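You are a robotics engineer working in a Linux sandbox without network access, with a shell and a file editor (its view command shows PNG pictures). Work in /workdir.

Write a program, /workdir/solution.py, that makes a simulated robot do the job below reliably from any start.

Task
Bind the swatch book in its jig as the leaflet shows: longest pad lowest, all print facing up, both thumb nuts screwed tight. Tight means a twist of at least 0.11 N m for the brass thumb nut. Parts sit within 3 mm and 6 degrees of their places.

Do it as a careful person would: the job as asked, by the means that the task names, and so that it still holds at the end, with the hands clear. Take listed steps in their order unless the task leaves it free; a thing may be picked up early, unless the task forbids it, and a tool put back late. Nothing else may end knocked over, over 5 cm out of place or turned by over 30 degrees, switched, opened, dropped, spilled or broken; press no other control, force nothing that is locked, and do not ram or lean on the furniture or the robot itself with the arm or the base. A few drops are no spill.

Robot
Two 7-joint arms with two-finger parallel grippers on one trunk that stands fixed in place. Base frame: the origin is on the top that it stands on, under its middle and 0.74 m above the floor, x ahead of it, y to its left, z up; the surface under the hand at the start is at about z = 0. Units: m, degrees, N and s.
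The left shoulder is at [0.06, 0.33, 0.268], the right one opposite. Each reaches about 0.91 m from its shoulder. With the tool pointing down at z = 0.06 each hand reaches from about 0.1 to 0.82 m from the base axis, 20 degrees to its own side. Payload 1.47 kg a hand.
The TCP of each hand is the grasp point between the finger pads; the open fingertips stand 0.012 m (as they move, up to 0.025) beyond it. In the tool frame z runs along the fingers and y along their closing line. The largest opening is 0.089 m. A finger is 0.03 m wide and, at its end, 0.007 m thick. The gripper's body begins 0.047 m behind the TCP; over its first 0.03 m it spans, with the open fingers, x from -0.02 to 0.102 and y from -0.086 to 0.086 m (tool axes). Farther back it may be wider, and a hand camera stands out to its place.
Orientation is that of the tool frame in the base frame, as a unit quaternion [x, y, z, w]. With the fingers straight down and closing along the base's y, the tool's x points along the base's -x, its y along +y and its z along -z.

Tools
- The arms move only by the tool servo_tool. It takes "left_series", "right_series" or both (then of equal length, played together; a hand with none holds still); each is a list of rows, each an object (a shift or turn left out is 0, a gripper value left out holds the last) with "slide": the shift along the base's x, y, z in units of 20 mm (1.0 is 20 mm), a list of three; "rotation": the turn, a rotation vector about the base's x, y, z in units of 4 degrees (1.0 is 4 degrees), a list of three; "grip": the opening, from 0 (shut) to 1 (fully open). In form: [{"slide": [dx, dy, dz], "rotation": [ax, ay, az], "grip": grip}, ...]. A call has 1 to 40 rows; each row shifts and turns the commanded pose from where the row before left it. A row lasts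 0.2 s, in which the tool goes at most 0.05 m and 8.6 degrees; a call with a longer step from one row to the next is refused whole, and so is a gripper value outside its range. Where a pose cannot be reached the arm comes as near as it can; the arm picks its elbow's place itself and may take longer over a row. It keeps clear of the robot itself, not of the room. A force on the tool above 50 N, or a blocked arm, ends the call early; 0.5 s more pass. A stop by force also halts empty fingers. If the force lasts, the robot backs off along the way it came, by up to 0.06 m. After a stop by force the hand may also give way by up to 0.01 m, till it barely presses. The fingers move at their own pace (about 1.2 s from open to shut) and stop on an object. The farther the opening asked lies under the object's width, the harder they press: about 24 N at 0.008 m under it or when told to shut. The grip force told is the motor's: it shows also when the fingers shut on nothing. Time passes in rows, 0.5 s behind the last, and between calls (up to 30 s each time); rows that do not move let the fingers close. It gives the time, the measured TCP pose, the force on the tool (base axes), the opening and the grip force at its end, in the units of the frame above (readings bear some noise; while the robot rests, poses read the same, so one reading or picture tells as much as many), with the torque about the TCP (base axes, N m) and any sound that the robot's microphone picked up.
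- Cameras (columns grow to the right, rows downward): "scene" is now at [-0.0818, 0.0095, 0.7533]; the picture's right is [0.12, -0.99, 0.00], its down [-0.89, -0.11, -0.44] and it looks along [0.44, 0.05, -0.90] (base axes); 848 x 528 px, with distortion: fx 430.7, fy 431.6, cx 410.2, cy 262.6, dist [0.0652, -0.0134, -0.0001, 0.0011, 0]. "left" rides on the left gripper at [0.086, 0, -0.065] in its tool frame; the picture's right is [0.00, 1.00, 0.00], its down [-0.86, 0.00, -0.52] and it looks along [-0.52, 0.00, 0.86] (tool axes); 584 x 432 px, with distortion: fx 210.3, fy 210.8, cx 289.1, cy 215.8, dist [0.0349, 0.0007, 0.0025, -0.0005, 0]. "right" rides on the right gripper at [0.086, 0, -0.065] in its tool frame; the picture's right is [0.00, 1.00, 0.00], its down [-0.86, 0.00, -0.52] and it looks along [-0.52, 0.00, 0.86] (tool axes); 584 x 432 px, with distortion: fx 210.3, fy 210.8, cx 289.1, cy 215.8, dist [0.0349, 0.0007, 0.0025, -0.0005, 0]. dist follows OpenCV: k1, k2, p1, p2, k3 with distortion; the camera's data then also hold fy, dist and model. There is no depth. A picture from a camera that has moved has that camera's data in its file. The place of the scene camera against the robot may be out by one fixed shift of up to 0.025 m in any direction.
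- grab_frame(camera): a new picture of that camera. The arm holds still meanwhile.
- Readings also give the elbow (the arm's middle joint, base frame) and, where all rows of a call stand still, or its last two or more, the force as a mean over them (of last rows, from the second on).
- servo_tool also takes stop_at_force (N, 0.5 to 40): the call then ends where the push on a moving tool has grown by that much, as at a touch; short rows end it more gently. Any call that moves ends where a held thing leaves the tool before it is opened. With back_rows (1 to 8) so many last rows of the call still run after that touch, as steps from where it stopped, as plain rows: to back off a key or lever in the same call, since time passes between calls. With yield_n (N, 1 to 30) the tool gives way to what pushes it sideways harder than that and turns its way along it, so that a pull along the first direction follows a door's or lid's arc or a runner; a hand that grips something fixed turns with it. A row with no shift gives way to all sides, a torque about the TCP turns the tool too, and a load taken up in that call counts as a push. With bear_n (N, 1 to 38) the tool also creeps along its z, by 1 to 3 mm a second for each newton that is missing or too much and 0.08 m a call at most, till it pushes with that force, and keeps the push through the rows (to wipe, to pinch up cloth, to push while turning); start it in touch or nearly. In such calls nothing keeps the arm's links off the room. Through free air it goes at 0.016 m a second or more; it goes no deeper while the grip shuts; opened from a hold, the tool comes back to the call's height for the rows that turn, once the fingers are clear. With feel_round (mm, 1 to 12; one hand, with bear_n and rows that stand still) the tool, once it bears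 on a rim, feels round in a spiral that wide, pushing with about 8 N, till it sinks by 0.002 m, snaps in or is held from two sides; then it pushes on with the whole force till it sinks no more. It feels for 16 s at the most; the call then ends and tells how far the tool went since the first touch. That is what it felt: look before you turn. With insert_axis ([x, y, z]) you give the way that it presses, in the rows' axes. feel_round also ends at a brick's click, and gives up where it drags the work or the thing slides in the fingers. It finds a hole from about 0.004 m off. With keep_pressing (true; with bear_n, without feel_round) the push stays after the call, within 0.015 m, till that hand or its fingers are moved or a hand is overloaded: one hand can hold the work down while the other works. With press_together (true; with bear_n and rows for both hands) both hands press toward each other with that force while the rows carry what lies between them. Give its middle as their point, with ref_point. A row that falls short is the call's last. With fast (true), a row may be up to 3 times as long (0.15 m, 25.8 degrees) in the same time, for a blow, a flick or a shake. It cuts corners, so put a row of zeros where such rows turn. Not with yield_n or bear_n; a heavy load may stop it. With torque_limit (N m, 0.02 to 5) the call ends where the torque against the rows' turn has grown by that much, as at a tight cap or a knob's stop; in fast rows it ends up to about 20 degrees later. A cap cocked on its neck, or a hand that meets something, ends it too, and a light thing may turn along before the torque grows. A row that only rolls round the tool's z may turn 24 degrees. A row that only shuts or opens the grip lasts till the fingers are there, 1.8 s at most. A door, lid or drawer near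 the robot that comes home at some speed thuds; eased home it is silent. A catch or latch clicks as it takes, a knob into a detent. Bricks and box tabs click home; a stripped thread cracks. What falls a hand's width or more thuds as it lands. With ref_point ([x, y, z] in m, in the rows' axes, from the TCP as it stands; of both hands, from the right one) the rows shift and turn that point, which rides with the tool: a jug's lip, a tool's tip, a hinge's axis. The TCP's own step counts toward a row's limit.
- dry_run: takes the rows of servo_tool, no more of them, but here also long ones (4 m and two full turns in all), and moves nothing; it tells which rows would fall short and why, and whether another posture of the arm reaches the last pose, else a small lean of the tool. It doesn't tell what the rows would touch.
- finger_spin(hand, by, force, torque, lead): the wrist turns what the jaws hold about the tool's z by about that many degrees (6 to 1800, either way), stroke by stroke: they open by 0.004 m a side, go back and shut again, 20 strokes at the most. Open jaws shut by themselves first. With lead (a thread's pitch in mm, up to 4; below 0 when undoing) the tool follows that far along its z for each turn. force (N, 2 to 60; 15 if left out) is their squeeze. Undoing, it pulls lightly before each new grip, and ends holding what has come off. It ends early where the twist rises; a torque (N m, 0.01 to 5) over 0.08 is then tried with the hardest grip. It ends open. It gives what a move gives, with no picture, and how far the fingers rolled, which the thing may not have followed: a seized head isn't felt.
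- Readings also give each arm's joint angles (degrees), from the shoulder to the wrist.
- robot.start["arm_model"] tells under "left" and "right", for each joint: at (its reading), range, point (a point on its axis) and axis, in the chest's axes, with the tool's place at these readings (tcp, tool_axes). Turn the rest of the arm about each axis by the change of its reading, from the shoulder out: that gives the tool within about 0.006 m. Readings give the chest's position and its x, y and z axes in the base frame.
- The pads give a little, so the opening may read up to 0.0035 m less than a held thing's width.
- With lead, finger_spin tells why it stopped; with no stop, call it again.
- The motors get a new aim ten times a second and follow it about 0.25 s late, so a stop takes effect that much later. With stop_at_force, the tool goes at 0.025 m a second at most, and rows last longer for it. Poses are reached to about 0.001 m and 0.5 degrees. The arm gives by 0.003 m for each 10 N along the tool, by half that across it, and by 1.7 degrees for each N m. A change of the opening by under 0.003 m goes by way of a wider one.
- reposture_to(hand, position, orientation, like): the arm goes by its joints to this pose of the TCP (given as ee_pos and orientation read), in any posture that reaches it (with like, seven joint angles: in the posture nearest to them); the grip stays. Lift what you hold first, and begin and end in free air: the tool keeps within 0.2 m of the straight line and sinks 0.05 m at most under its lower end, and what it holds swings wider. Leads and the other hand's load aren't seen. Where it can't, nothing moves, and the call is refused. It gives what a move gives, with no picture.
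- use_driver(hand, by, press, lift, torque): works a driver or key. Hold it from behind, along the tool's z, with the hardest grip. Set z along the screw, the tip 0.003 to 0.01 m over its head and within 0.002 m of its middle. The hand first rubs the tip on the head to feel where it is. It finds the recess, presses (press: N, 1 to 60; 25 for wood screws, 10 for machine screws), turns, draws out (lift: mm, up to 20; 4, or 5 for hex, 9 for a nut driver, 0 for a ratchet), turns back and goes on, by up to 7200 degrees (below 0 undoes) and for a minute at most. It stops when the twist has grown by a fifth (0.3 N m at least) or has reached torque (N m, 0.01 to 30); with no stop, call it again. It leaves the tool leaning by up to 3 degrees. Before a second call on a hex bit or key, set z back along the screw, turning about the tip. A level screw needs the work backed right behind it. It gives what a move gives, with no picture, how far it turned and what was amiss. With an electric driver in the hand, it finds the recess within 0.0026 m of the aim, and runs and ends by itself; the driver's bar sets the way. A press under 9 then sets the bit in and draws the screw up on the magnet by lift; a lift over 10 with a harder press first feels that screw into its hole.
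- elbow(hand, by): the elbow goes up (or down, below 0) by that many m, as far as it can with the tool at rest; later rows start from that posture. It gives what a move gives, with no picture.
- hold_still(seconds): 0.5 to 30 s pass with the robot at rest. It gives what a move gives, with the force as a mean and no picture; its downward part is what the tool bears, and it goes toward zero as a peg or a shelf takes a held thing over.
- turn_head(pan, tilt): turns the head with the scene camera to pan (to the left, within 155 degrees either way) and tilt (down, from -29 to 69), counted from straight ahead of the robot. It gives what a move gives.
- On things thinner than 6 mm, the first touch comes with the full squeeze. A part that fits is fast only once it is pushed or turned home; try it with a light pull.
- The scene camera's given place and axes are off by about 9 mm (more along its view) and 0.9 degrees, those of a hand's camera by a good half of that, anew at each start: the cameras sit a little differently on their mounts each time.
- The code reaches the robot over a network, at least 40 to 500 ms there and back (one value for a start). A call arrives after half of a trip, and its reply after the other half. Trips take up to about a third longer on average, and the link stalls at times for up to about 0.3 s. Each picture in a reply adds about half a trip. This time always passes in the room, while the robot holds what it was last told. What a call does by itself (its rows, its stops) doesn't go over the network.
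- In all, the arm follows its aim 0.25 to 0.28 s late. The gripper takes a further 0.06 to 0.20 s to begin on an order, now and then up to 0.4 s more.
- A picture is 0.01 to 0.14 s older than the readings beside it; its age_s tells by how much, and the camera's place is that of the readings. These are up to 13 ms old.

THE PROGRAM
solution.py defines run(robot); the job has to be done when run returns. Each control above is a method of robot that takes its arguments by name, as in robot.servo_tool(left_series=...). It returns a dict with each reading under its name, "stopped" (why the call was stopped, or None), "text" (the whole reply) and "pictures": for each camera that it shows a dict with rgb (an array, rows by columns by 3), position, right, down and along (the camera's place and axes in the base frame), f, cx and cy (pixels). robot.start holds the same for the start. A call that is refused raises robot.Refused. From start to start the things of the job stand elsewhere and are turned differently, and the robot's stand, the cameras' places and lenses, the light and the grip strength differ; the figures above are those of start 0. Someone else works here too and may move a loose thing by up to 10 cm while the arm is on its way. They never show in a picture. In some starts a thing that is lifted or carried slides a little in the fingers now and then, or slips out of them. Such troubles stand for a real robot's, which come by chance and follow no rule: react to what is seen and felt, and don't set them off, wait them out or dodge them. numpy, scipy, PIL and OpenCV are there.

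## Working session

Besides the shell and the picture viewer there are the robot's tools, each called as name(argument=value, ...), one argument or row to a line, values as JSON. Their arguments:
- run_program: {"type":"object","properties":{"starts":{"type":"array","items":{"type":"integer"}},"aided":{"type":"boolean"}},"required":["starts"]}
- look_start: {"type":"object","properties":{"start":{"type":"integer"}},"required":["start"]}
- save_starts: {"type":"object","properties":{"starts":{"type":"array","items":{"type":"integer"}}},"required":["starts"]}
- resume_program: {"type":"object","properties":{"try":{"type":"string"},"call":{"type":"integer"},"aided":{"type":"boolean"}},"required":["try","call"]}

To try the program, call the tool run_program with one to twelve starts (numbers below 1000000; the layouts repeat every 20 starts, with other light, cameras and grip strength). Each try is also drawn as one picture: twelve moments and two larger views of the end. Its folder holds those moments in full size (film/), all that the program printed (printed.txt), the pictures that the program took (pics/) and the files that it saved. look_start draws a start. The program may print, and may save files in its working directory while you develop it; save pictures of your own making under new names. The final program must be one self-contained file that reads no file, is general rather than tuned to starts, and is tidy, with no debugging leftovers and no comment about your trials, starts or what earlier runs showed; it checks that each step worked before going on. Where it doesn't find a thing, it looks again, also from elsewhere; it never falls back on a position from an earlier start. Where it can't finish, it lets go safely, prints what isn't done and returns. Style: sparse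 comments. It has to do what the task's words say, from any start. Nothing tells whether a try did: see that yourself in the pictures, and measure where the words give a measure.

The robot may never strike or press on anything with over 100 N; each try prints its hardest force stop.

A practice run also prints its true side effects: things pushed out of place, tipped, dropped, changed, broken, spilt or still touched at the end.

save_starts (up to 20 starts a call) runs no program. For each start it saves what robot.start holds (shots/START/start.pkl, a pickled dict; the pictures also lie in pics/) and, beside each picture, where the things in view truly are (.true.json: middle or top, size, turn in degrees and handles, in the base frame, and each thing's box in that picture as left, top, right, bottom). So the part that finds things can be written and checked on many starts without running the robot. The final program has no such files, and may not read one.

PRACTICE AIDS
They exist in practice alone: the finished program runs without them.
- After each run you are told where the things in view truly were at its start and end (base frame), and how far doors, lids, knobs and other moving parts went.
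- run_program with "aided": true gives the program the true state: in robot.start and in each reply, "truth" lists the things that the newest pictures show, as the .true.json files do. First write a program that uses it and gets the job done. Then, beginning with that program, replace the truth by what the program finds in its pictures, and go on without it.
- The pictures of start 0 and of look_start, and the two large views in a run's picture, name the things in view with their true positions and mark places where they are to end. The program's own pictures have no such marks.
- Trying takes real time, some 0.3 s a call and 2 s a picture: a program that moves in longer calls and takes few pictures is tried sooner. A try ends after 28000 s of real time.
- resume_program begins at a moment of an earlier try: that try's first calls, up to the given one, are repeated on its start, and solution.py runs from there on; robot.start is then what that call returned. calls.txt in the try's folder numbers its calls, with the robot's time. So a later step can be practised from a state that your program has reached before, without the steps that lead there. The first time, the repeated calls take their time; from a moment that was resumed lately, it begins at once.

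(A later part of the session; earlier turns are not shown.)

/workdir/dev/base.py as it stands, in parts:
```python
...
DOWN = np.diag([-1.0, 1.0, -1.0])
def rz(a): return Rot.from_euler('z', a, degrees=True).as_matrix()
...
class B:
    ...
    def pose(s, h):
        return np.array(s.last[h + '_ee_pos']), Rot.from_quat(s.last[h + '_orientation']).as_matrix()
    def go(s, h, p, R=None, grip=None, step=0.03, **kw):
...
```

View /workdir/v/a.png

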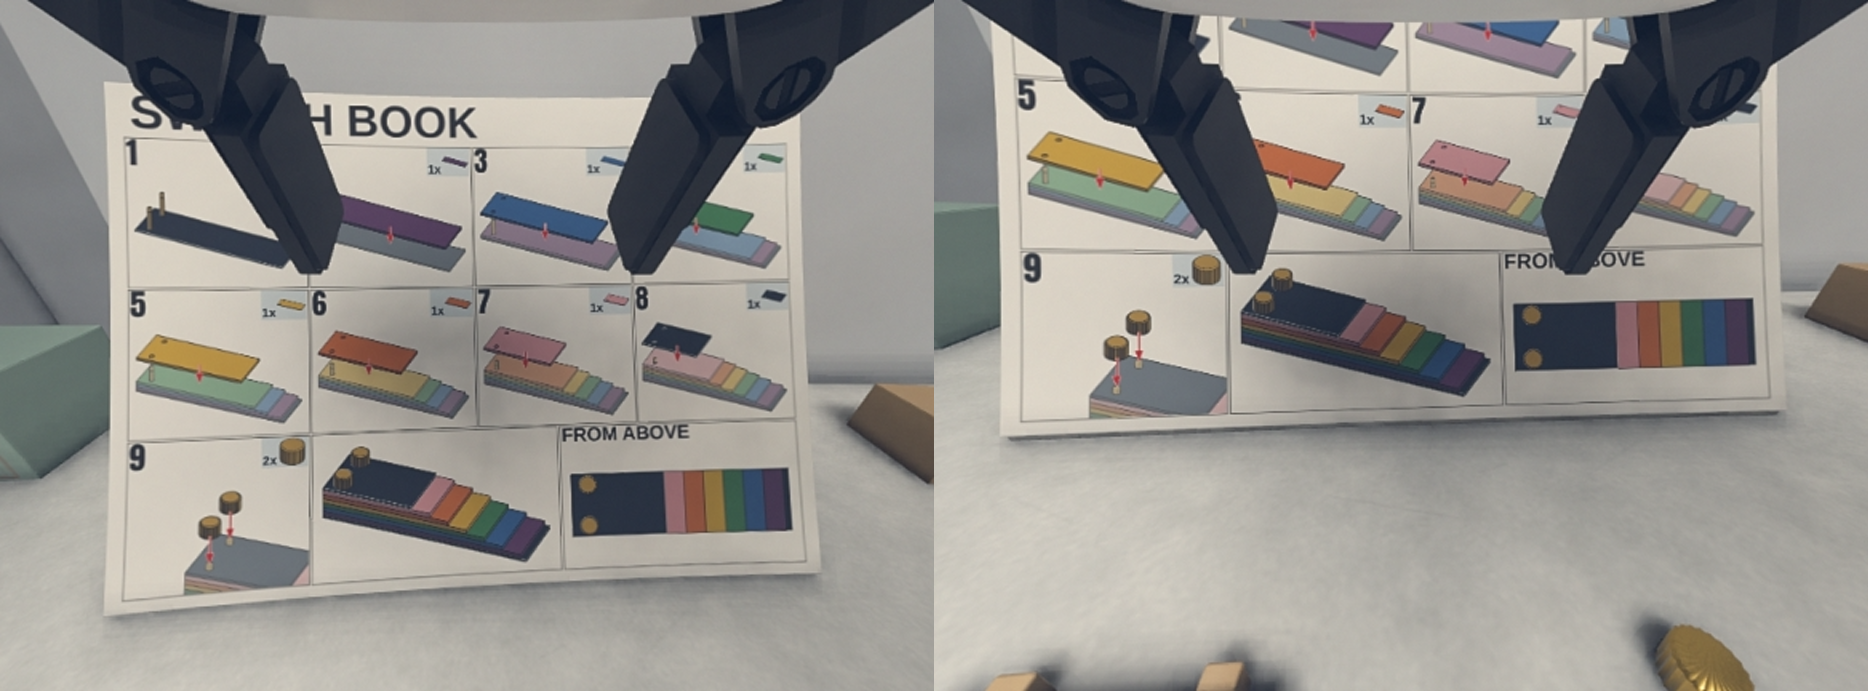

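View /workdir/v/b.png

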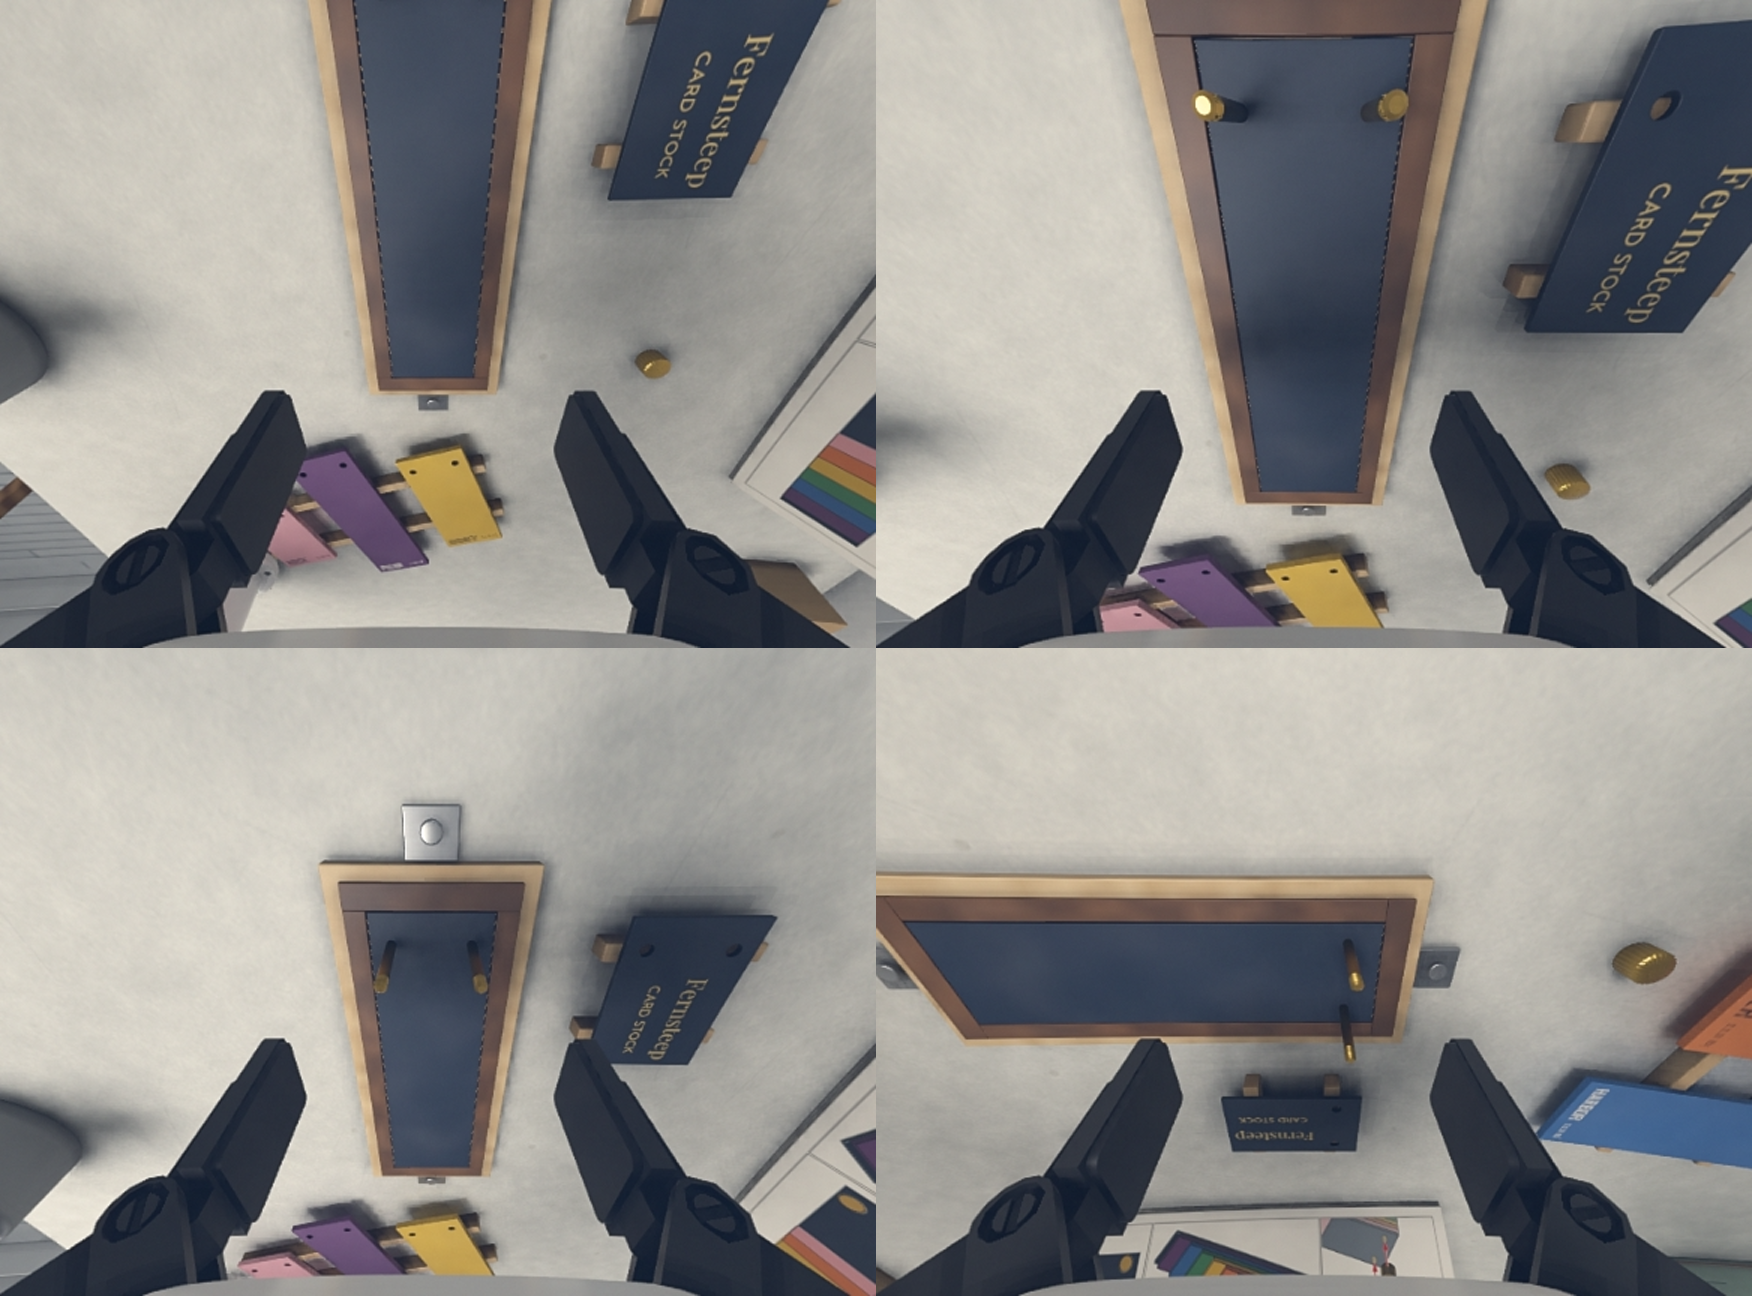

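View /workdir/v/c.png

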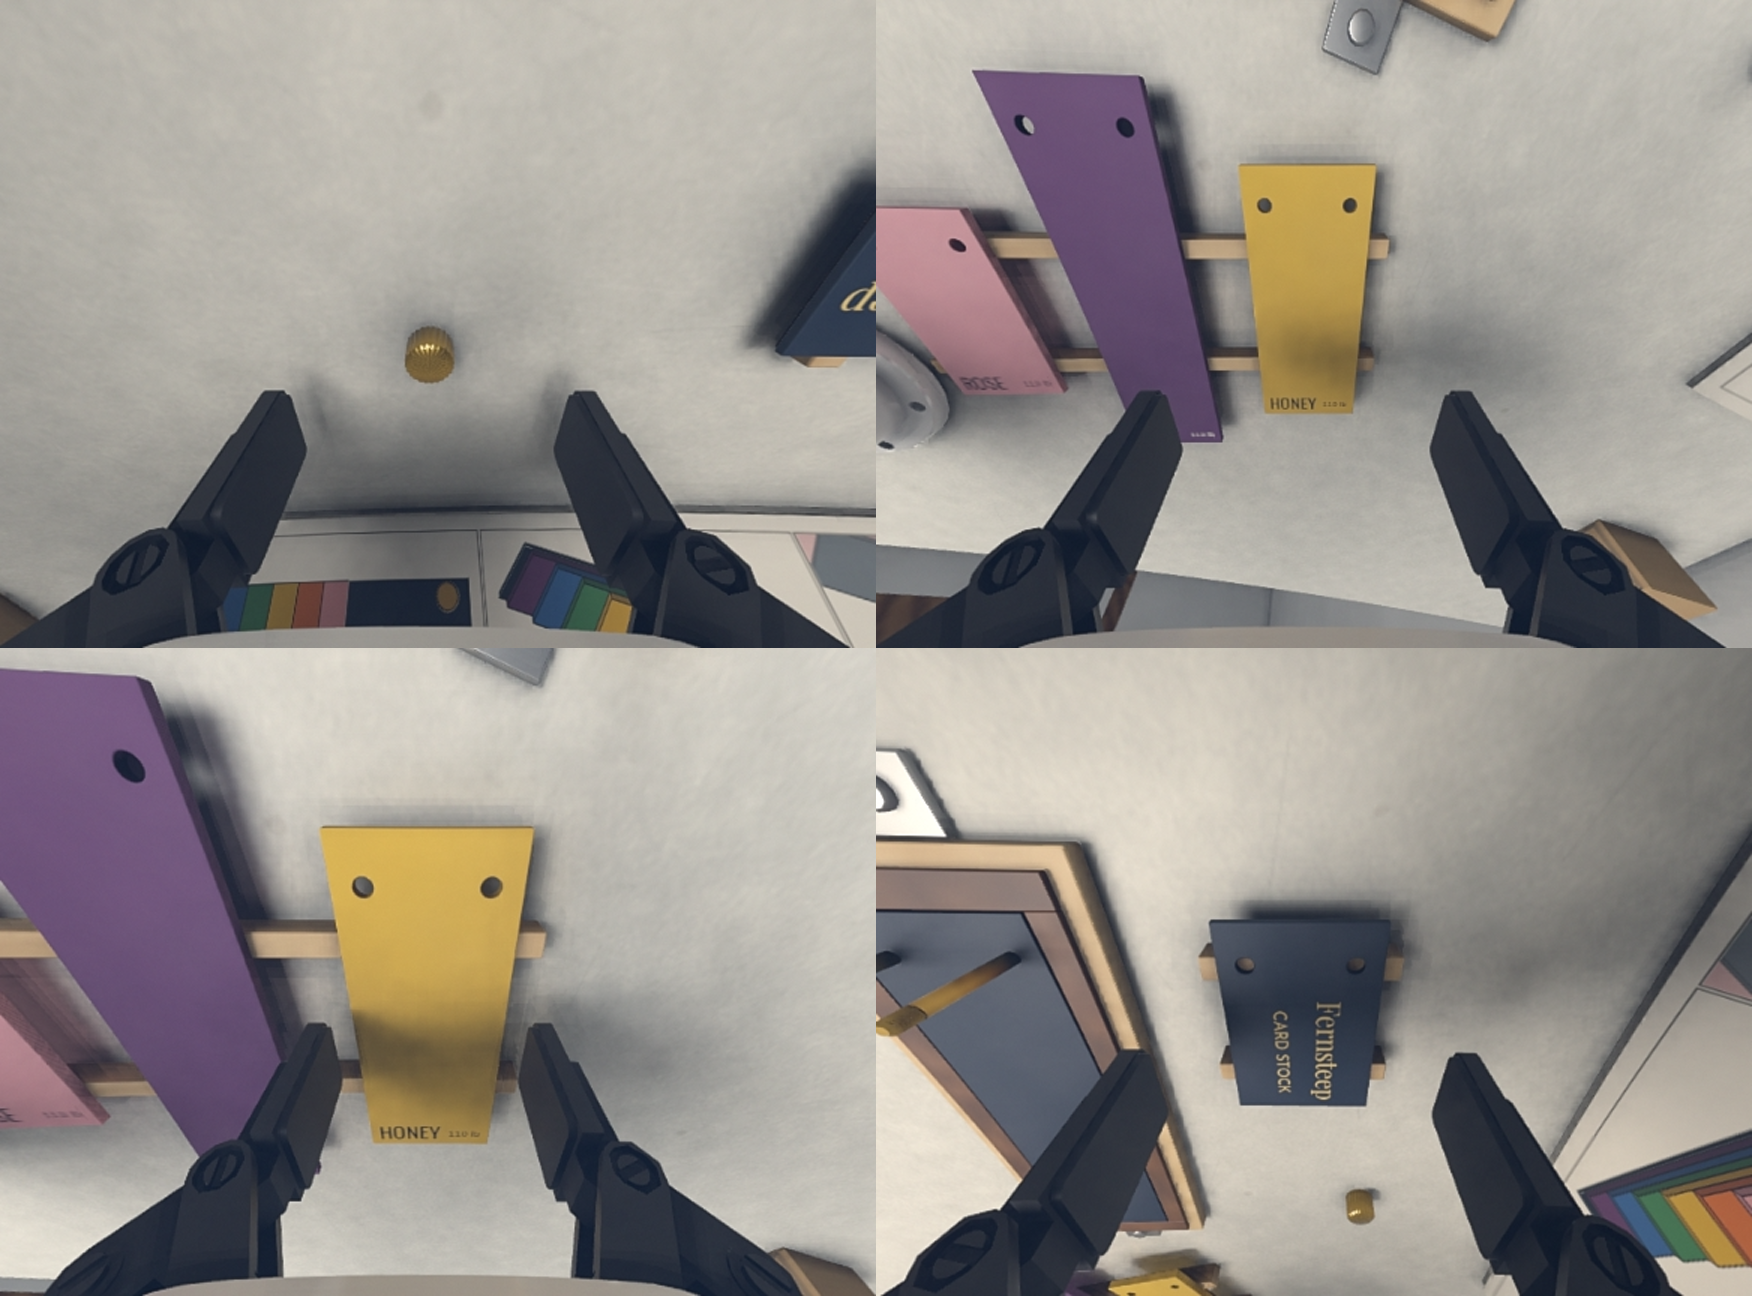

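```bash
cd /workdir; python3 - <<'EOF'
import json,pickle
L={}
for s in range(20):
    T={}
    for c in ['scene','left','right']:
        for t in json.load(open(f'shots/{s}/pics/000_{c}.true.json'))['things']:
            T[(t['name'],tuple(t['centre']))]=t
    d={}
    for (n,c),t in sorted(T.items()):
        n=n.replace(' card pad','')
        if n=='brass thumb nut': n='nut2' if 'nut1' in d else 'nut1'
        d[n]=(c[0],c[1],t['yaw'])
    if 'pink' not in d:
        d['pink']=(round(2*d['purple'][0]-d['yellow'][0],3),round(2*d['purple'][1]-d['yellow'][1],3),d['purple'][2])
    L[s]=d
pickle.dump(L,open('dev/layouts.pkl','wb'))
import numpy as np
hard=[]
for s,d in L.items():
    for n in ['purple','blue','green','yellow','orange','pink','front cover','nut1','nut2']:
        x,y,a=d[n]; dl=np.hypot(x-.06,y-.33); dr=np.hypot(x-.06,y+.33)
        if min(dl,dr)<0.235 or np.hypot(x,y)<0.2: hard.append((s,n,x,y,a)); print(s,n,x,y,a,'dl %.3f dr %.3f'%(dl,dr))
open('dev/hard.txt','w').write(repr(hard))
EOF
cat dev/base.py > solution.py; echo "HARD = $(cat dev/hard.txt)" >> solution.py; cat >> solution.py <<'EOF'
def dry(b, h, way):
    p0, R0 = b.pose(h); rows = []
    for p, R in way:
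        rows.append({'slide': list((np.array(p) - p0) / 0.02), 'rotation': list(Rot.from_matrix(R @ R0.T).as_rotvec(degrees=True) / 4)})
        p0, R0 = np.array(p), R
    r = b.r.dry_run(**{h + '_series': rows})
    return r
def run(robot):
    b = B(robot)
    h = 'right'
    b.go(h, [0.40, -0.08, 0.1], rz(-90) @ DOWN)
    def row(**k):
        b.last = robot.servo_tool(right_series=[k]); c = robot.grab_frame(camera='right')['pictures']['right'] if k.get('pic') else None
        print(k, b.last['right_ee_pos'], b.last['right_orientation'], b.last['right_contact_force'], b.last['time_s'])
    for i in range(3): row()
    for i in range(5): row(slide=[0.015, 0, 0])
    for i in range(5): row(slide=[-0.015, 0, 0])
    for i in range(4): row(slide=[0, 0.03, 0])
    for i in range(4): row(rotation=[0, 0, 0.05])
    b.go(h, [0.42, -0.08, 0.045], rz(-90) @ DOWN)
    for g in [1, 0.85, 0.75, 0.65, 0.5, 0.3, 0.18, 0.0]:
        b.last = robot.servo_tool(right_series=[{'grip': g}])
        b.last = robot.servo_tool(right_series=[{'slide': [0, 0, -0.1]}] * 22, stop_at_force=3)
        print('touch', g, b.last['right_finger_gap'], b.last['right_ee_pos'], b.last['right_contact_force'], b.last['stopped'], b.last['time_s'])
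        b.last = robot.hold_still(seconds=0.6)
        print('   ', b.last['right_ee_pos'], b.last['right_contact_force'])
        b.go(h, [0.42, -0.08, 0.035])
    b.go(h, [0.40, -0.08, 0.2], grip=1)
    b.go('left', [0.2, 0.62, 0.4], DOWN)
    for s, n, x, y, a in HARD:
        R = rz(a) @ DOWN
        r = dry(b, 'right', [([x, y, 0.14], R), ([x, y, 0.03], R)])
        print('R', s, n, x, y, r['text'])
    print({k: v for k, v in r.items()})
    b.go('right', [0.2, -0.62, 0.4], DOWN)
    b.go('left', [0.4, 0.08, 0.2], rz(-90) @ DOWN)
    for s, n, x, y, a in HARD:
        R = rz(a) @ DOWN
        r = dry(b, 'left', [([x, y, 0.14], R), ([x, y, 0.03], R)])
        print('L', s, n, x, y, r['text'])
EOF
```

```text
0 purple 0.244 -0.213 -71.0 dl 0.573 dr 0.218
0 green 0.244 0.421 -99.0 dl 0.205 dr 0.773
0 pink 0.159 -0.243 -71.0 dl 0.581 dr 0.132
1 green 0.192 0.298 -99.0 dl 0.136 dr 0.642
1 orange 0.281 0.285 -99.0 dl 0.226 dr 0.654
1 pink 0.206 -0.299 -100.0 dl 0.646 dr 0.149
1 nut1 0.192 0.039 143.0 dl 0.320 dr 0.392
2 pink 0.276 -0.313 -119.0 dl 0.678 dr 0.217
2 nut1 0.152 -0.099 150.0 dl 0.439 dr 0.249
2 nut2 0.186 0.012 -76.0 dl 0.342 dr 0.364
3 green 0.196 0.31 -93.0 dl 0.137 dr 0.654
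3 orange 0.286 0.306 -93.0 dl 0.227 dr 0.675
3 pink 0.155 -0.181 -89.0 dl 0.520 dr 0.177
4 green 0.206 0.367 -118.0 dl 0.151 dr 0.712
4 orange 0.285 0.325 -118.0 dl 0.225 dr 0.693
5 green 0.198 0.334 -78.0 dl 0.138 dr 0.678
5 orange 0.286 0.352 -78.0 dl 0.227 dr 0.718
6 green 0.158 0.136 -76.0 dl 0.217 dr 0.476
6 pink 0.227 -0.481 -77.0 dl 0.828 dr 0.225
6 nut1 0.181 -0.217 -143.0 dl 0.560 dr 0.166
7 purple 0.273 -0.29 -107.0 dl 0.656 dr 0.217
7 green 0.237 0.281 -113.0 dl 0.184 dr 0.636
7 pink 0.187 -0.264 -107.0 dl 0.607 dr 0.143
8 green 0.235 0.292 -93.0 dl 0.179 dr 0.646
8 pink 0.226 -0.276 -117.0 dl 0.628 dr 0.175
8 nut1 0.172 -0.124 -32.0 dl 0.468 dr 0.234
9 green 0.099 0.148 -110.0 dl 0.186 dr 0.480
9 pink 0.222 -0.434 -106.0 dl 0.781 dr 0.193
9 nut1 0.168 -0.167 -80.0 dl 0.509 dr 0.196
10 nut1 0.163 0.086 93.0 dl 0.265 dr 0.429
11 pink 0.27 -0.237 -77.0 dl 0.605 dr 0.230
12 green 0.264 0.339 -109.0 dl 0.204 dr 0.699
12 pink 0.238 -0.331 -103.0 dl 0.685 dr 0.178
12 nut1 0.168 -0.007 71.0 dl 0.354 dr 0.341
13 purple 0.245 -0.466 -83.0 dl 0.817 dr 0.230
13 pink 0.156 -0.478 -83.0 dl 0.814 dr 0.176
14 pink 0.153 -0.5 -118.0 dl 0.835 dr 0.194
15 purple 0.255 -0.207 -69.0 dl 0.571 dr 0.231
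15 green 0.261 0.364 -85.0 dl 0.204 dr 0.723
15 pink 0.171 -0.24 -69.0 dl 0.581 dr 0.143
15 nut1 0.18 0.193 109.0 dl 0.182 dr 0.537
16 green 0.22 0.181 -78.0 dl 0.219 dr 0.535
16 pink 0.272 -0.394 -86.0 dl 0.754 dr 0.221
16 nut1 0.124 -0.008 -81.0 dl 0.344 dr 0.328
17 purple 0.285 -0.298 -97.0 dl 0.667 dr 0.227
17 pink 0.196 -0.287 -97.0 dl 0.632 dr 0.143
17 nut1 0.164 0.162 98.0 dl 0.198 dr 0.503
18 purple 0.254 -0.351 -88.0 dl 0.708 dr 0.195
18 green 0.189 0.29 -86.0 dl 0.135 dr 0.633
18 orange 0.279 0.297 -86.0 dl 0.221 dr 0.664
18 pink 0.164 -0.355 -88.0 dl 0.693 dr 0.107
18 nut1 0.189 -0.051 110.0 dl 0.402 dr 0.307
19 green 0.274 0.323 -108.0 dl 0.214 dr 0.687
19 pink 0.244 -0.393 -57.0 dl 0.746 dr 0.194
```

run_program(
  starts=[0],
)

```text
start 0: the program ran to its end; ended at 128 s after 167 calls; force stops 0; side effects: none; picture: runs/003_start0/film.png
truly, at the start (base frame, m): purple card pad middle [0.244, -0.213, 0.014], turned -71.0 degrees; blue card pad middle [0.421, 0.391, 0.014], turned -99.0 degrees; green card pad middle [0.244, 0.421, 0.014], turned -99.0 degrees; yellow card pad middle [0.329, -0.184, 0.014], turned -71.0 degrees; orange card pad middle [0.332, 0.406, 0.014], turned -99.0 degrees; pink card pad middle [0.159, -0.243, 0.014], turned -71.0 degrees; front cover middle [0.428, 0.129, 0.014], turned -90.0 degrees; brass thumb nut middle [0.304, 0.303, 0.007], turned -125.0 degrees; brass thumb nut middle [0.464, -0.026, 0.007], turned -40.0 degrees; card rest middle [0.332, 0.406, 0.006], turned -99.0 degrees; leaflet middle [0.663, 0.054, 0.133], turned -87.0 degrees; cover board carton middle [0.7, 0.51, 0.045], turned -88.0 degrees; cover rest middle [0.428, 0.129, 0.006], turned -90.0 degrees; back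 cover middle [0.31, 0.07, 0.028], turned -90.0 degrees
truly, at the end (base frame, m): purple card pad middle [0.244, -0.213, 0.014], turned -71.0 degrees; blue card pad middle [0.421, 0.391, 0.014], turned -99.0 degrees; green card pad middle [0.244, 0.421, 0.014], turned -99.0 degrees; yellow card pad middle [0.329, -0.184, 0.014], turned -71.0 degrees; orange card pad middle [0.332, 0.406, 0.014], turned -99.0 degrees; pink card pad middle [0.159, -0.243, 0.014], turned -71.0 degrees; front cover middle [0.428, 0.129, 0.014], turned -90.0 degrees; brass thumb nut middle [0.304, 0.303, 0.007], turned -125.0 degrees; brass thumb nut middle [0.464, -0.026, 0.007], turned -40.0 degrees; cover rest middle [0.428, 0.129, 0.006], turned -90.0 degrees; back cover middle [0.31, 0.07, 0.028], turned -90.0 degrees; leaflet middle [0.663, 0.054, 0.133], turned -87.0 degrees; card rest middle [0.244, -0.213, 0.006], turned -71.0 degrees; card rest middle [0.332, 0.406, 0.006], turned -99.0 degrees
the arm reaches the last pose)
L 13 purple 0.245 -0.466 left hand would fall short: row 1, 2 (row 1: the arm is stretched; short by 0.123 m and 1.0 degrees; no clear posture reaches the last pose from here)
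L 13 pink 0.156 -0.478 left hand would fall short: row 1, 2 (row 1: joint 7 at its end (1 is at the shoulder); short by 0.121 m and 1.0 degrees; no clear posture reaches the last pose from here)
L 14 pink 0.153 -0.5 left hand would fall short: row 1, 2 (row 1: the arm is stretched; short by 0.147 m and 6.0 degrees; no clear posture reaches the last pose from here)
L 15 purple 0.255 -0.207 every row is in reach
L 15 green 0.261 0.364 every row is in reach
L 15 pink 0.171 -0.24 left hand would fall short: row 1, 2 (row 1: the arm would meet the other arm; short by 0.006 m and 0.0 degrees; no clear posture reaches the last pose from here; it does with the tool turned by [-5.0, 14.0, 0.0] degrees about the base axes)
L 15 nut1 0.18 0.193 every row is in reach
L 16 green 0.22 0.181 every row is in reach
L 16 pink 0.272 -0.394 left hand would fall short: row 1, 2 (row 1: the arm is stretched; short by 0.049 m and 0.0 degrees; no clear posture reaches the last pose from here; it does with the tool turned by [-20.0, -23.0, 0.0] degrees about the base axes)
L 16 nut1 0.124 -0.008 every row is in reach
L 17 purple 0.285 -0.298 every row is in reach
L 17 pink 0.196 -0.287 left hand would fall short: row 2 (row 2: the arm would meet the other arm; short by 0.105 m and 0.0 degrees; no clear posture reaches the last pose from here; it does with the tool turned by [2.0, 15.0, 0.0] degrees about the base axes)
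L 17 nut1 0.164 0.162 every row is in reach
L 18 purple 0.254 -0.351 every row is in reach
L 18 green 0.189 0.29 left hand would fall short: row 1, 2 (row 1: the arm would meet the robot's body; short by 0.007 m and 0.0 degrees; no clear posture reaches the last pose from here)
L 18 orange 0.279 0.297 every row is in reach
L 18 pink 0.164 -0.355 left hand would fall short: row 1, 2 (row 1: the arm would meet the other arm; short by 0.079 m and 0.0 degrees; no clear posture reaches the last pose from here)
L 18 nut1 0.189 -0.051 every row is in reach
L 19 green 0.274 0.323 every row is in reach
L 19 pink 0.244 -0.393 left hand would fall short: row 1, 2 (row 1: joint 7 at its end (1 is at the shoulder); short by 0.053 m and 3.0 degrees; no clear posture reaches the last pose from here; it does with the tool turned by [-29.0, 6.0, 0.0] degrees about the base axes)
```

```bash
cd /workdir; grep -v '^[RL] ' runs/003_start0/printed.txt | cut -c1-200; grep '^[RL] ' runs/003_start0/printed.txt | grep -v 'every row' | sed 's/hand would fall short//; s/(1 is at the shoulder)//; s/degrees about the base axes//; s/no clear posture reaches the last pose from here/NOPOST/; s/it does with the tool turned by/lean/; s/the arm would meet//' | cut -c1-190
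```

```text
right go [ 0.4  -0.08  0.1 ] err [-0.2 -0.5  0.3] [-0.16 -0.16 -0.08] [26.8, 2.5, 9.6, 137.3, -1.1, 40.2, -52.7] None [] t 3.2 real 332.1
{} [0.3996, -0.0803, 0.1005] [0.706, 0.708, 0.0, 0.002] [0.0, -0.5, -0.1] 4.2
{} [0.3996, -0.0803, 0.1004] [0.706, 0.708, 0.0, 0.002] [-0.2, -0.5, -0.7] 5.2
{} [0.3996, -0.0803, 0.1005] [0.706, 0.708, 0.0, 0.002] [0.1, -0.6, 0.1] 6.2
{'slide': [0.015, 0, 0]} [0.4006, -0.0803, 0.1006] [0.706, 0.708, 0.0, 0.002] [-0.2, 0.4, 0.0] 7.3
{'slide': [0.015, 0, 0]} [0.4004, -0.0803, 0.1005] [0.706, 0.708, 0.0, 0.002] [0.0, -0.1, -0.6] 8.3
{'slide': [0.015, 0, 0]} [0.4005, -0.0803, 0.1005] [0.706, 0.708, 0.0, 0.002] [-0.2, -0.3, -0.6] 9.3
{'slide': [0.015, 0, 0]} [0.4017, -0.0801, 0.0994] [0.706, 0.708, 0.0, 0.002] [0.6, 0.1, -0.3] 10.3
{'slide': [0.015, 0, 0]} [0.4017, -0.08, 0.0995] [0.706, 0.708, 0.0, 0.002] [0.7, 0.3, 0.0] 11.3
{'slide': [-0.015, 0, 0]} [0.4017, -0.08, 0.0995] [0.706, 0.708, 0.0, 0.002] [-0.6, -0.3, 0.3] 12.4
{'slide': [-0.015, 0, 0]} [0.4017, -0.08, 0.0995] [0.706, 0.708, 0.0, 0.002] [-0.5, -0.5, -0.1] 13.4
{'slide': [-0.015, 0, 0]} [0.4003, -0.0801, 0.0995] [0.706, 0.708, 0.0, 0.002] [0.0, -0.3, -0.5] 14.4
{'slide': [-0.015, 0, 0]} [0.4004, -0.0801, 0.0995] [0.706, 0.708, 0.0, 0.002] [-0.1, 0.1, -1.0] 15.5
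{'slide': [-0.015, 0, 0]} [0.4004, -0.0801, 0.0995] [0.706, 0.708, 0.0, 0.002] [0.3, 0.1, 0.0] 16.5
{'slide': [0, 0.03, 0]} [0.4005, -0.0791, 0.1004] [0.706, 0.708, 0.0, 0.002] [0.0, -0.5, -0.9] 17.5
{'slide': [0, 0.03, 0]} [0.4006, -0.0792, 0.1003] [0.706, 0.708, 0.0, 0.002] [-0.8, -0.1, 0.0] 18.5
{'slide': [0, 0.03, 0]} [0.4003, -0.0782, 0.1003] [0.706, 0.708, 0.0, 0.002] [0.8, 0.1, -0.1] 19.6
{'slide': [0, 0.03, 0]} [0.4003, -0.0783, 0.1003] [0.706, 0.708, 0.0, 0.002] [0.7, -0.1, 0.5] 20.6
{'rotation': [0, 0, 0.05]} [0.4004, -0.0783, 0.1003] [0.706, 0.708, 0.0, 0.002] [-0.4, 0.2, 0.2] 21.6
{'rotation': [0, 0, 0.05]} [0.4004, -0.0783, 0.1003] [0.706, 0.708, 0.0, 0.002] [0.3, -0.3, 0.7] 22.7
{'rotation': [0, 0, 0.05]} [0.4004, -0.0783, 0.1003] [0.703, 0.711, 0.0, 0.003] [0.3, 1.3, -0.5] 23.7
{'rotation': [0, 0, 0.05]} [0.4004, -0.0783, 0.1003] [0.703, 0.711, 0.0, 0.003] [-0.1, -0.1, 0.5] 24.7
right go [ 0.42  -0.08   0.045] err [ 0.2  0.2 -0.5] [ 0.08  0.08 -0.  ] [26.1, 13.1, 8.4, 135.3, -3.3, 31.8, -52.9] None [] t 25.9 real 345.6
touch 1 0.0887 [0.4206, -0.0797, 0.0123] [0.5, -0.4, 0.2] stopped in row 18 (right hand): the force on the tool changed by as much as was asked; the commanded pose now lies on the row's line, as far a
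    [0.4196, -0.0798, 0.0123] [0.1, -0.1, 0.5]
right go [ 0.42  -0.08   0.035] err [-0.4  0.3  0. ] [0. 0. 0.] [25.9, 14.4, 8.6, 135.6, -4.0, 30.2, -52.4] None [] t 33.8 real 350.7
touch 0.85 0.0761 [0.421, -0.0797, 0.0169] [-0.7, -0.1, 0.7] stopped in row 12 (right hand): the force on the tool changed by as much as was asked; the commanded pose now lies on the row's line, as fa
    [0.421, -0.0797, 0.0169] [-1.4, 0.4, 0.6]
right go [ 0.42  -0.08   0.035] err [-1.  -0.6  0.1] [0. 0. 0.] [25.7, 14.3, 8.8, 135.8, -4.0, 30.1, -52.4] None [] t 40.9 real 354.7
touch 0.75 0.0667 [0.4198, -0.0805, 0.0197] [-0.3, -0.7, 0.4] stopped in row 10 (right hand): the force on the tool changed by as much as was asked; the commanded pose now lies on the row's line, as f
    [0.4189, -0.0805, 0.0196] [-0.7, -0.1, 0.6]
right go [ 0.42  -0.08   0.035] err [ 0.1 -0.2 -0.2] [0. 0. 0.] [25.5, 14.4, 8.9, 135.6, -4.1, 30.1, -52.3] None [] t 47.6 real 358.6
touch 0.65 0.0578 [0.4206, -0.0796, 0.0217] [-0.1, 0.5, 0.7] stopped in row 9 (right hand): the force on the tool changed by as much as was asked; the commanded pose now lies on the row's line, as far
    [0.4205, -0.0797, 0.0218] [-0.1, 0.5, 1.6]
right go [ 0.42  -0.08   0.035] err [0.3 0.3 0.2] [ 0.08 -0.08 -0.  ] [25.4, 14.5, 9.1, 135.5, -4.2, 30.1, -52.2] None [] t 54.2 real 362.0
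touch 0.5 0.0438 [0.42, -0.0794, 0.0238] [0.2, -0.3, -0.1] stopped in row 8 (right hand): the force on the tool changed by as much as was asked; the commanded pose now lies on the row's line, as far a
    [0.42, -0.0794, 0.0238] [-0.7, -0.3, -0.5]
right go [ 0.42  -0.08   0.035] err [-0.6 -0.6  0.1] [ 0.08 -0.08 -0.  ] [25.2, 14.3, 9.2, 135.8, -4.3, 30.1, -52.2] None [] t 60.6 real 365.1
touch 0.3 0.0269 [0.4198, -0.0802, 0.0253] [0.2, 0.3, 0.4] stopped in row 7 (right hand): the force on the tool changed by as much as was asked; the commanded pose now lies on the row's line, as far a
    [0.4197, -0.0803, 0.0253] [-0.5, -0.4, 0.2]
right go [ 0.42  -0.08   0.035] err [ 0.  -0.8 -0.4] [ 0.08 -0.08 -0.08] [25.0, 14.5, 9.3, 135.6, -4.3, 30.1, -52.2] None [] t 66.6 real 368.0
touch 0.18 0.0161 [0.4205, -0.0802, 0.0254] [-0.3, -0.3, 0.8] stopped in row 7 (right hand): the force on the tool changed by as much as was asked; the commanded pose now lies on the row's line, as fa
    [0.4205, -0.0802, 0.0254] [0.9, 0.2, 0.6]
right go [ 0.42  -0.08   0.035] err [-1.2 -0.7 -0.6] [ 0.08 -0.08 -0.  ] [25.0, 14.3, 9.4, 135.9, -4.4, 30.0, -52.0] None [] t 72.3 real 371.1
touch 0.0 0.0003 [0.4194, -0.0801, 0.0245] [-0.5, 0.1, 0.5] stopped in row 7 (right hand): the force on the tool changed by as much as was asked; the commanded pose now lies on the row's line, as far 
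    [0.4194, -0.0801, 0.0245] [0.6, -0.5, 0.5]
right go [ 0.42  -0.08   0.035] err [ 0.  -0.5 -0.2] [0. 0. 0.] [24.8, 14.5, 9.5, 135.6, -4.4, 30.1, -52.0] None [] t 78.3 real 374.2
right go [ 0.4  -0.08  0.2 ] err [-0.2  1.   0.2] [0.16 0.32 0.08] [24.2, -7.2, 11.7, 129.5, 2.2, 57.7, -55.4] None [] t 80.4 real 375.2
left go [0.2  0.62 0.4 ] err [ 0.1 -0.1 -0.6] [-0.11 -0.11  0.  ] [-51.0, -28.6, -9.2, 115.1, -4.3, 93.2, 120.7] None [] t 83.6 real 376.5
{'stopped': None, 'text': 'every row is in reach', 'every row is in reach': '', 'pictures': {}}
right go [ 0.2  -0.62  0.4 ] err [ 0.8 -1.4 -1.3] [0.34 0.   0.34] [56.8, -80.9, -32.8, 106.3, -53.9, 138.8, -175.3] None [] t 105.8 real 396.6
left go [0.4  0.08 0.2 ] err [-0.2 -0.9  0. ] [-0.08  0.24 -0.  ] [-18.8, -11.8, 52.8, 129.2, 11.2, 58.7, 117.4] None [] t 110.8 real 399.0
R 0 green 0.244 0.421 right : row 1, 2 (row 1: the arm is stretched; short by 0.071 m and 1.0 degrees; NOPOST; lean [30.0, -5.0, 0.0] )
R 0 pink 0.159 -0.243 right : row 1, 2 (row 1:  the robot's body; short by 0.012 m and 1.0 degrees; NOPOST; lean [-10.0, 28.0, 0.0] )
R 1 green 0.192 0.298 right : row 1, 2 (row 1:  the other arm; short by 0.076 m and 2.0 degrees; NOPOST)
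R 1 pink 0.206 -0.299 right : row 2 (row 2: joint 2, 4 at its end ; short by 0.057 m and 0.0 degrees; NOPOST; lean [3.0, 15.0, 0.0] )
R 3 green 0.196 0.31 right : row 1, 2 (row 1:  the other arm; short by 0.077 m and 0.0 degrees; NOPOST)
R 3 pink 0.155 -0.181 right : row 2 (row 2:  the robot's body; short by 0.02 m and 0.0 degrees; another posture of the arm reaches the last pose)
R 4 green 0.206 0.367 right : row 2 (row 2:  the other arm; short by 0.086 m and 0.0 degrees; NOPOST; lean [29.0, 9.0, 0.0] )
R 5 green 0.198 0.334 right : row 1, 2 (row 1:  the other arm; short by 0.082 m and 2.0 degrees; NOPOST)
R 5 orange 0.286 0.352 right : row 1 (row 1: the arm is stretched; short by 0.006 m and 0.0 degrees; another posture of the arm reaches the last pose)
R 6 nut1 0.181 -0.217 right : row 2 (row 2: joint 2, 4 at its end ; short by 0.025 m and 0.0 degrees; another posture of the arm reaches the last pose)
R 7 pink 0.187 -0.264 right : row 2 (row 2: joint 2, 4 at its end ; short by 0.066 m and 0.0 degrees; another posture of the arm reaches the last pose)
R 8 pink 0.226 -0.276 right : row 2 (row 2:  the robot's body; short by 0.003 m and 0.0 degrees; another posture of the arm reaches the last pose)
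R 9 green 0.099 0.148 right : row 1 (row 1:  the other arm; short by 0.025 m and 1.0 degrees; another posture of the arm reaches the last pose)
R 15 green 0.261 0.364 right : row 1 (row 1: the arm is stretched; short by 0.01 m and 0.0 degrees; another posture of the arm reaches the last pose)
R 15 pink 0.171 -0.24 right : row 1, 2 (row 1:  the robot's body; short by 0.006 m and 0.0 degrees; NOPOST; lean [-5.0, 14.0, 0.0] )
R 15 nut1 0.18 0.193 right : row 1 (row 1:  the other arm; short by 0.012 m and 5.0 degrees; another posture of the arm reaches the last pose)
R 17 pink 0.196 -0.287 right : row 2 (row 2:  the robot's body; short by 0.107 m and 0.0 degrees; NOPOST; lean [2.0, 15.0, 0.0] )
R 18 green 0.189 0.29 right : row 1, 2 (row 1:  the other arm; short by 0.066 m and 0.0 degrees; NOPOST; lean [-2.0, 30.0, 0.0] )
R 18 pink 0.164 -0.355 right : row 1, 2 (row 1:  the robot's body; short by 0.071 m and 0.0 degrees; NOPOST)
L 0 pink 0.159 -0.243 left : row 1, 2 (row 1:  the other arm; short by 0.01 m and 0.0 degrees; NOPOST; lean [-5.0, 14.0, 0.0] )
L 1 green 0.192 0.298 left : row 1, 2 (row 1:  the robot's body; short by 0.02 m and 1.0 degrees; NOPOST)
L 1 pink 0.206 -0.299 left : row 2 (row 2:  the robot's body; short by 0.018 m and 0.0 degrees; NOPOST; lean [3.0, 15.0, 0.0] )
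L 3 green 0.196 0.31 left : row 1, 2 (row 1:  the robot's body; short by 0.02 m and 0.0 degrees; NOPOST; lean [2.0, 30.0, 0.0] )
L 4 green 0.206 0.367 left : row 2 (row 2: joint 2, 4 at its end ; short by 0.056 m and 0.0 degrees; another posture of the arm reaches the last pose)
L 5 green 0.198 0.334 left : row 1, 2 (row 1:  the robot's body; short by 0.018 m and 1.0 degrees; NOPOST; lean [-6.0, 29.0, 0.0] )
L 6 pink 0.227 -0.481 left : row 1, 2 (row 1: joint 7 at its end ; short by 0.136 m and 3.0 degrees; NOPOST)
L 8 green 0.235 0.292 left : row 2 (row 2:  the robot's body; short by 0.02 m and 0.0 degrees; another posture of the arm reaches the last pose)
L 8 nut1 0.172 -0.124 left : row 1, 2 (row 1:  the robot's body; short by 0.033 m and 6.0 degrees; another posture of the arm reaches the last pose)
L 9 green 0.099 0.148 left : row 2 (row 2: joint 4, 7 at its end ; short by 0.037 m and 0.0 degrees; another posture of the arm reaches the last pose)
L 9 pink 0.222 -0.434 left : row 1, 2 (row 1: the arm is stretched; short by 0.081 m and 2.0 degrees; NOPOST)
L 12 nut1 0.168 -0.007 left : row 1, 2 (row 1:  the robot's body; short by 0.128 m and 81.0 degrees; another posture of the arm reaches the last pose)
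L 13 purple 0.245 -0.466 left : row 1, 2 (row 1: the arm is stretched; short by 0.123 m and 1.0 degrees; NOPOST)
L 13 pink 0.156 -0.478 left : row 1, 2 (row 1: joint 7 at its end ; short by 0.121 m and 1.0 degrees; NOPOST)
L 14 pink 0.153 -0.5 left : row 1, 2 (row 1: the arm is stretched; short by 0.147 m and 6.0 degrees; NOPOST)
L 15 pink 0.171 -0.24 left : row 1, 2 (row 1:  the other arm; short by 0.006 m and 0.0 degrees; NOPOST; lean [-5.0, 14.0, 0.0] )
L 16 pink 0.272 -0.394 left : row 1, 2 (row 1: the arm is stretched; short by 0.049 m and 0.0 degrees; NOPOST; lean [-20.0, -23.0, 0.0] )
L 17 pink 0.196 -0.287 left : row 2 (row 2:  the other arm; short by 0.105 m and 0.0 degrees; NOPOST; lean [2.0, 15.0, 0.0] )
L 18 green 0.189 0.29 left : row 1, 2 (row 1:  the robot's body; short by 0.007 m and 0.0 degrees; NOPOST)
L 18 pink 0.164 -0.355 left : row 1, 2 (row 1:  the other arm; short by 0.079 m and 0.0 degrees; NOPOST)
L 19 pink 0.244 -0.393 left : row 1, 2 (row 1: joint 7 at its end ; short by 0.053 m and 3.0 degrees; NOPOST; lean [-29.0, 6.0, 0.0] )
```

```bash
cd /workdir; grep -m1 'touch 1' runs/003_start0/printed.txt; cat > dev/base.py <<'EOF'
import numpy as np, cv2, pickle, time
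from scipy.spatial.transform import Rotation as Rot
np.set_printoptions(suppress=True, linewidth=200)
DOWN = np.diag([-1.0, 1.0, -1.0])
def rz(a): return Rot.from_euler('z', a, degrees=True).as_matrix()
def ry(a): return Rot.from_euler('y', a, degrees=True).as_matrix()
def rx(a): return Rot.from_euler('x', a, degrees=True).as_matrix()
class B:
    def __init__(s, robot):
        s.r = robot; s.last = robot.start; s.n = 0
        s.cmd = {h: s.pose(h) for h in ('left', 'right')}
    def pose(s, h):
        return np.array(s.last[h + '_ee_pos']), Rot.from_quat(s.last[h + '_orientation']).as_matrix()
    def go(s, h, p, R=None, grip=None, step=0.03, quiet=False, tail=0, **kw):
        p0, R0 = s.cmd[h]; p = np.array(p, float)
        R = R0 if R is None else R
        d = np.array(p) - p0; w = Rot.from_matrix(R @ R0.T).as_rotvec(degrees=True)
        n = int(min(40 - tail, max(1, np.ceil(np.linalg.norm(d) / step), np.ceil(np.linalg.norm(w) / 8))))
        row = {'slide': list(d / n / 0.02), 'rotation': list(w / n / 4)}
        if grip is not None: row['grip'] = grip
        s.last = s.r.servo_tool(**{h + '_series': [row] * n + [{}] * tail}, **kw)
        p1, R1 = s.pose(h)
        s.cmd[h] = (p, R) if not s.last['stopped'] else (p1, R1)
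        if not quiet: print(h, 'go', np.round(p, 4), 'd', np.round(d * 1000, 1), 'err', np.round((p1 - p) * 1000, 1), np.round(Rot.from_matrix(R1 @ R.T).as_rotvec(degrees=True), 2), s.last[h + '_joint angles'], s.last[h + '_contact_force'], s.last['stopped'] or '')
    def grip(s, h, g):
        s.last = s.r.servo_tool(**{h + '_series': [{'grip': g}]})
        print('grip', g, s.last[h + '_finger_gap'], s.last[h + '_grasp_force'], s.last[h + '_contact_force'], s.last[h + '_ee_pos'])
    def shot(s, cam, name):
        r = s.r.grab_frame(camera=cam)
        pickle.dump((cam, r, s.last), open(name + '.pkl', 'wb'))
        cv2.imwrite(name + '.png', r['pictures'][cam]['rgb'][..., ::-1])
        return r
    def dry(s, h, way):
        p0, R0 = s.cmd[h]; rows = []
        for p, R in way:
            rows.append({'slide': list((np.array(p) - p0) / 0.02), 'rotation': list(Rot.from_matrix(R @ R0.T).as_rotvec(degrees=True) / 4)})
            p0, R0 = np.array(p), R
        return s.r.dry_run(**{h + '_series': rows})['text']
EOF
cat dev/base.py > solution.py; cat >> solution.py <<'EOF'
def run(robot):
    b = B(robot); h = 'right'
    b.go('left', [0.4, 0.5, 0.3], DOWN)
    R = rz(-90) @ DOWN
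    P = np.array([0.31, 0.08, 0.1])
    b.go(h, P, R)
    for i in range(4):
        b.go(h, P + [0, 0, 0.005]); b.go(h, P)
    for i in range(3):
        b.go(h, P + [0, 0, 0.005], tail=3); b.go(h, P, tail=3)
    for i in range(3):
        b.go(h, P + [0, 0, 0.02], step=0.002); b.go(h, P, step=0.002)
    rng = np.random.default_rng(0)
    for i in range(6):
        b.go(h, P + rng.normal(size=3) * 0.003); b.go(h, P)
    b.last = robot.hold_still(seconds=3); print(b.pose(h)[0])
    k = 0
    for p, R in [([0.31, 0.08, 0.08], rz(-90)), ([0.31, 0.12, 0.08], rz(-90)), ([0.31, 0.17, 0.085], rz(-90)), ([0.31, 0.12, 0.16], rz(-90)),
                 ([0.36, 0.14, 0.08], rz(-10)), ([0.33, 0.15, 0.085], rz(10)), ([0.26, 0.14, 0.08], rz(-150)), ([0.28, 0.15, 0.10], rz(-170)), ([0.31, 0.10, 0.09], rx(20) @ rz(-90)), ([0.31, 0.17, 0.09], rx(-20) @ rz(-90)), ([0.31, 0.14, 0.09], ry(20) @ rz(-90)), ([0.31, 0.14, 0.09], ry(-20) @ rz(-90))]:
        b.go(h, p, R @ DOWN, quiet=True); b.shot(h, 'cal%02d' % k); k += 1
    b.go(h, [0.31, 0.14, 0.15], rz(-90) @ DOWN, quiet=True)
    k = 0
    for p, R in [([0.329, -0.184, 0.12], rz(-71)), ([0.329, -0.184, 0.06], rz(-71)), ([0.35, -0.15, 0.06], rz(0)), ([0.28, -0.15, 0.06], rz(-140)), ([0.32, -0.15, 0.08], rx(-20) @ rz(-71)), ([0.31, -0.13, 0.05], rz(-71))]:
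        b.go(h, p, R @ DOWN, quiet=True); b.shot(h, 'yel%02d' % k); k += 1
    b.go(h, [0.244, -0.213, 0.1], rz(-71) @ DOWN, grip=0.82)
    b.shot(h, 'pur0')
    b.go(h, [0.244, -0.213, 0.0325], step=0.01)
    b.shot(h, 'pur1')
    b.grip(h, 0.5)
    b.shot(h, 'pur2')
    b.go(h, [0.244, -0.213, 0.09], step=0.01)
    b.shot(h, 'pur3')
    b.go(h, [0.31, 0.073, 0.09], rz(-90) @ DOWN, step=0.02)
    b.shot(h, 'pur4')
    b.go(h, [0.31, 0.073, 0.072], step=0.02)
    b.shot(h, 'pur5')
    print(b.last['text'])
EOF
```

```text
touch 1 0.0887 [0.4206, -0.0797, 0.0123] [0.5, -0.4, 0.2] stopped in row 18 (right hand): the force on the tool changed by as much as was asked; the commanded pose now lies on the row's line, as far along as the tool got 31.4
```

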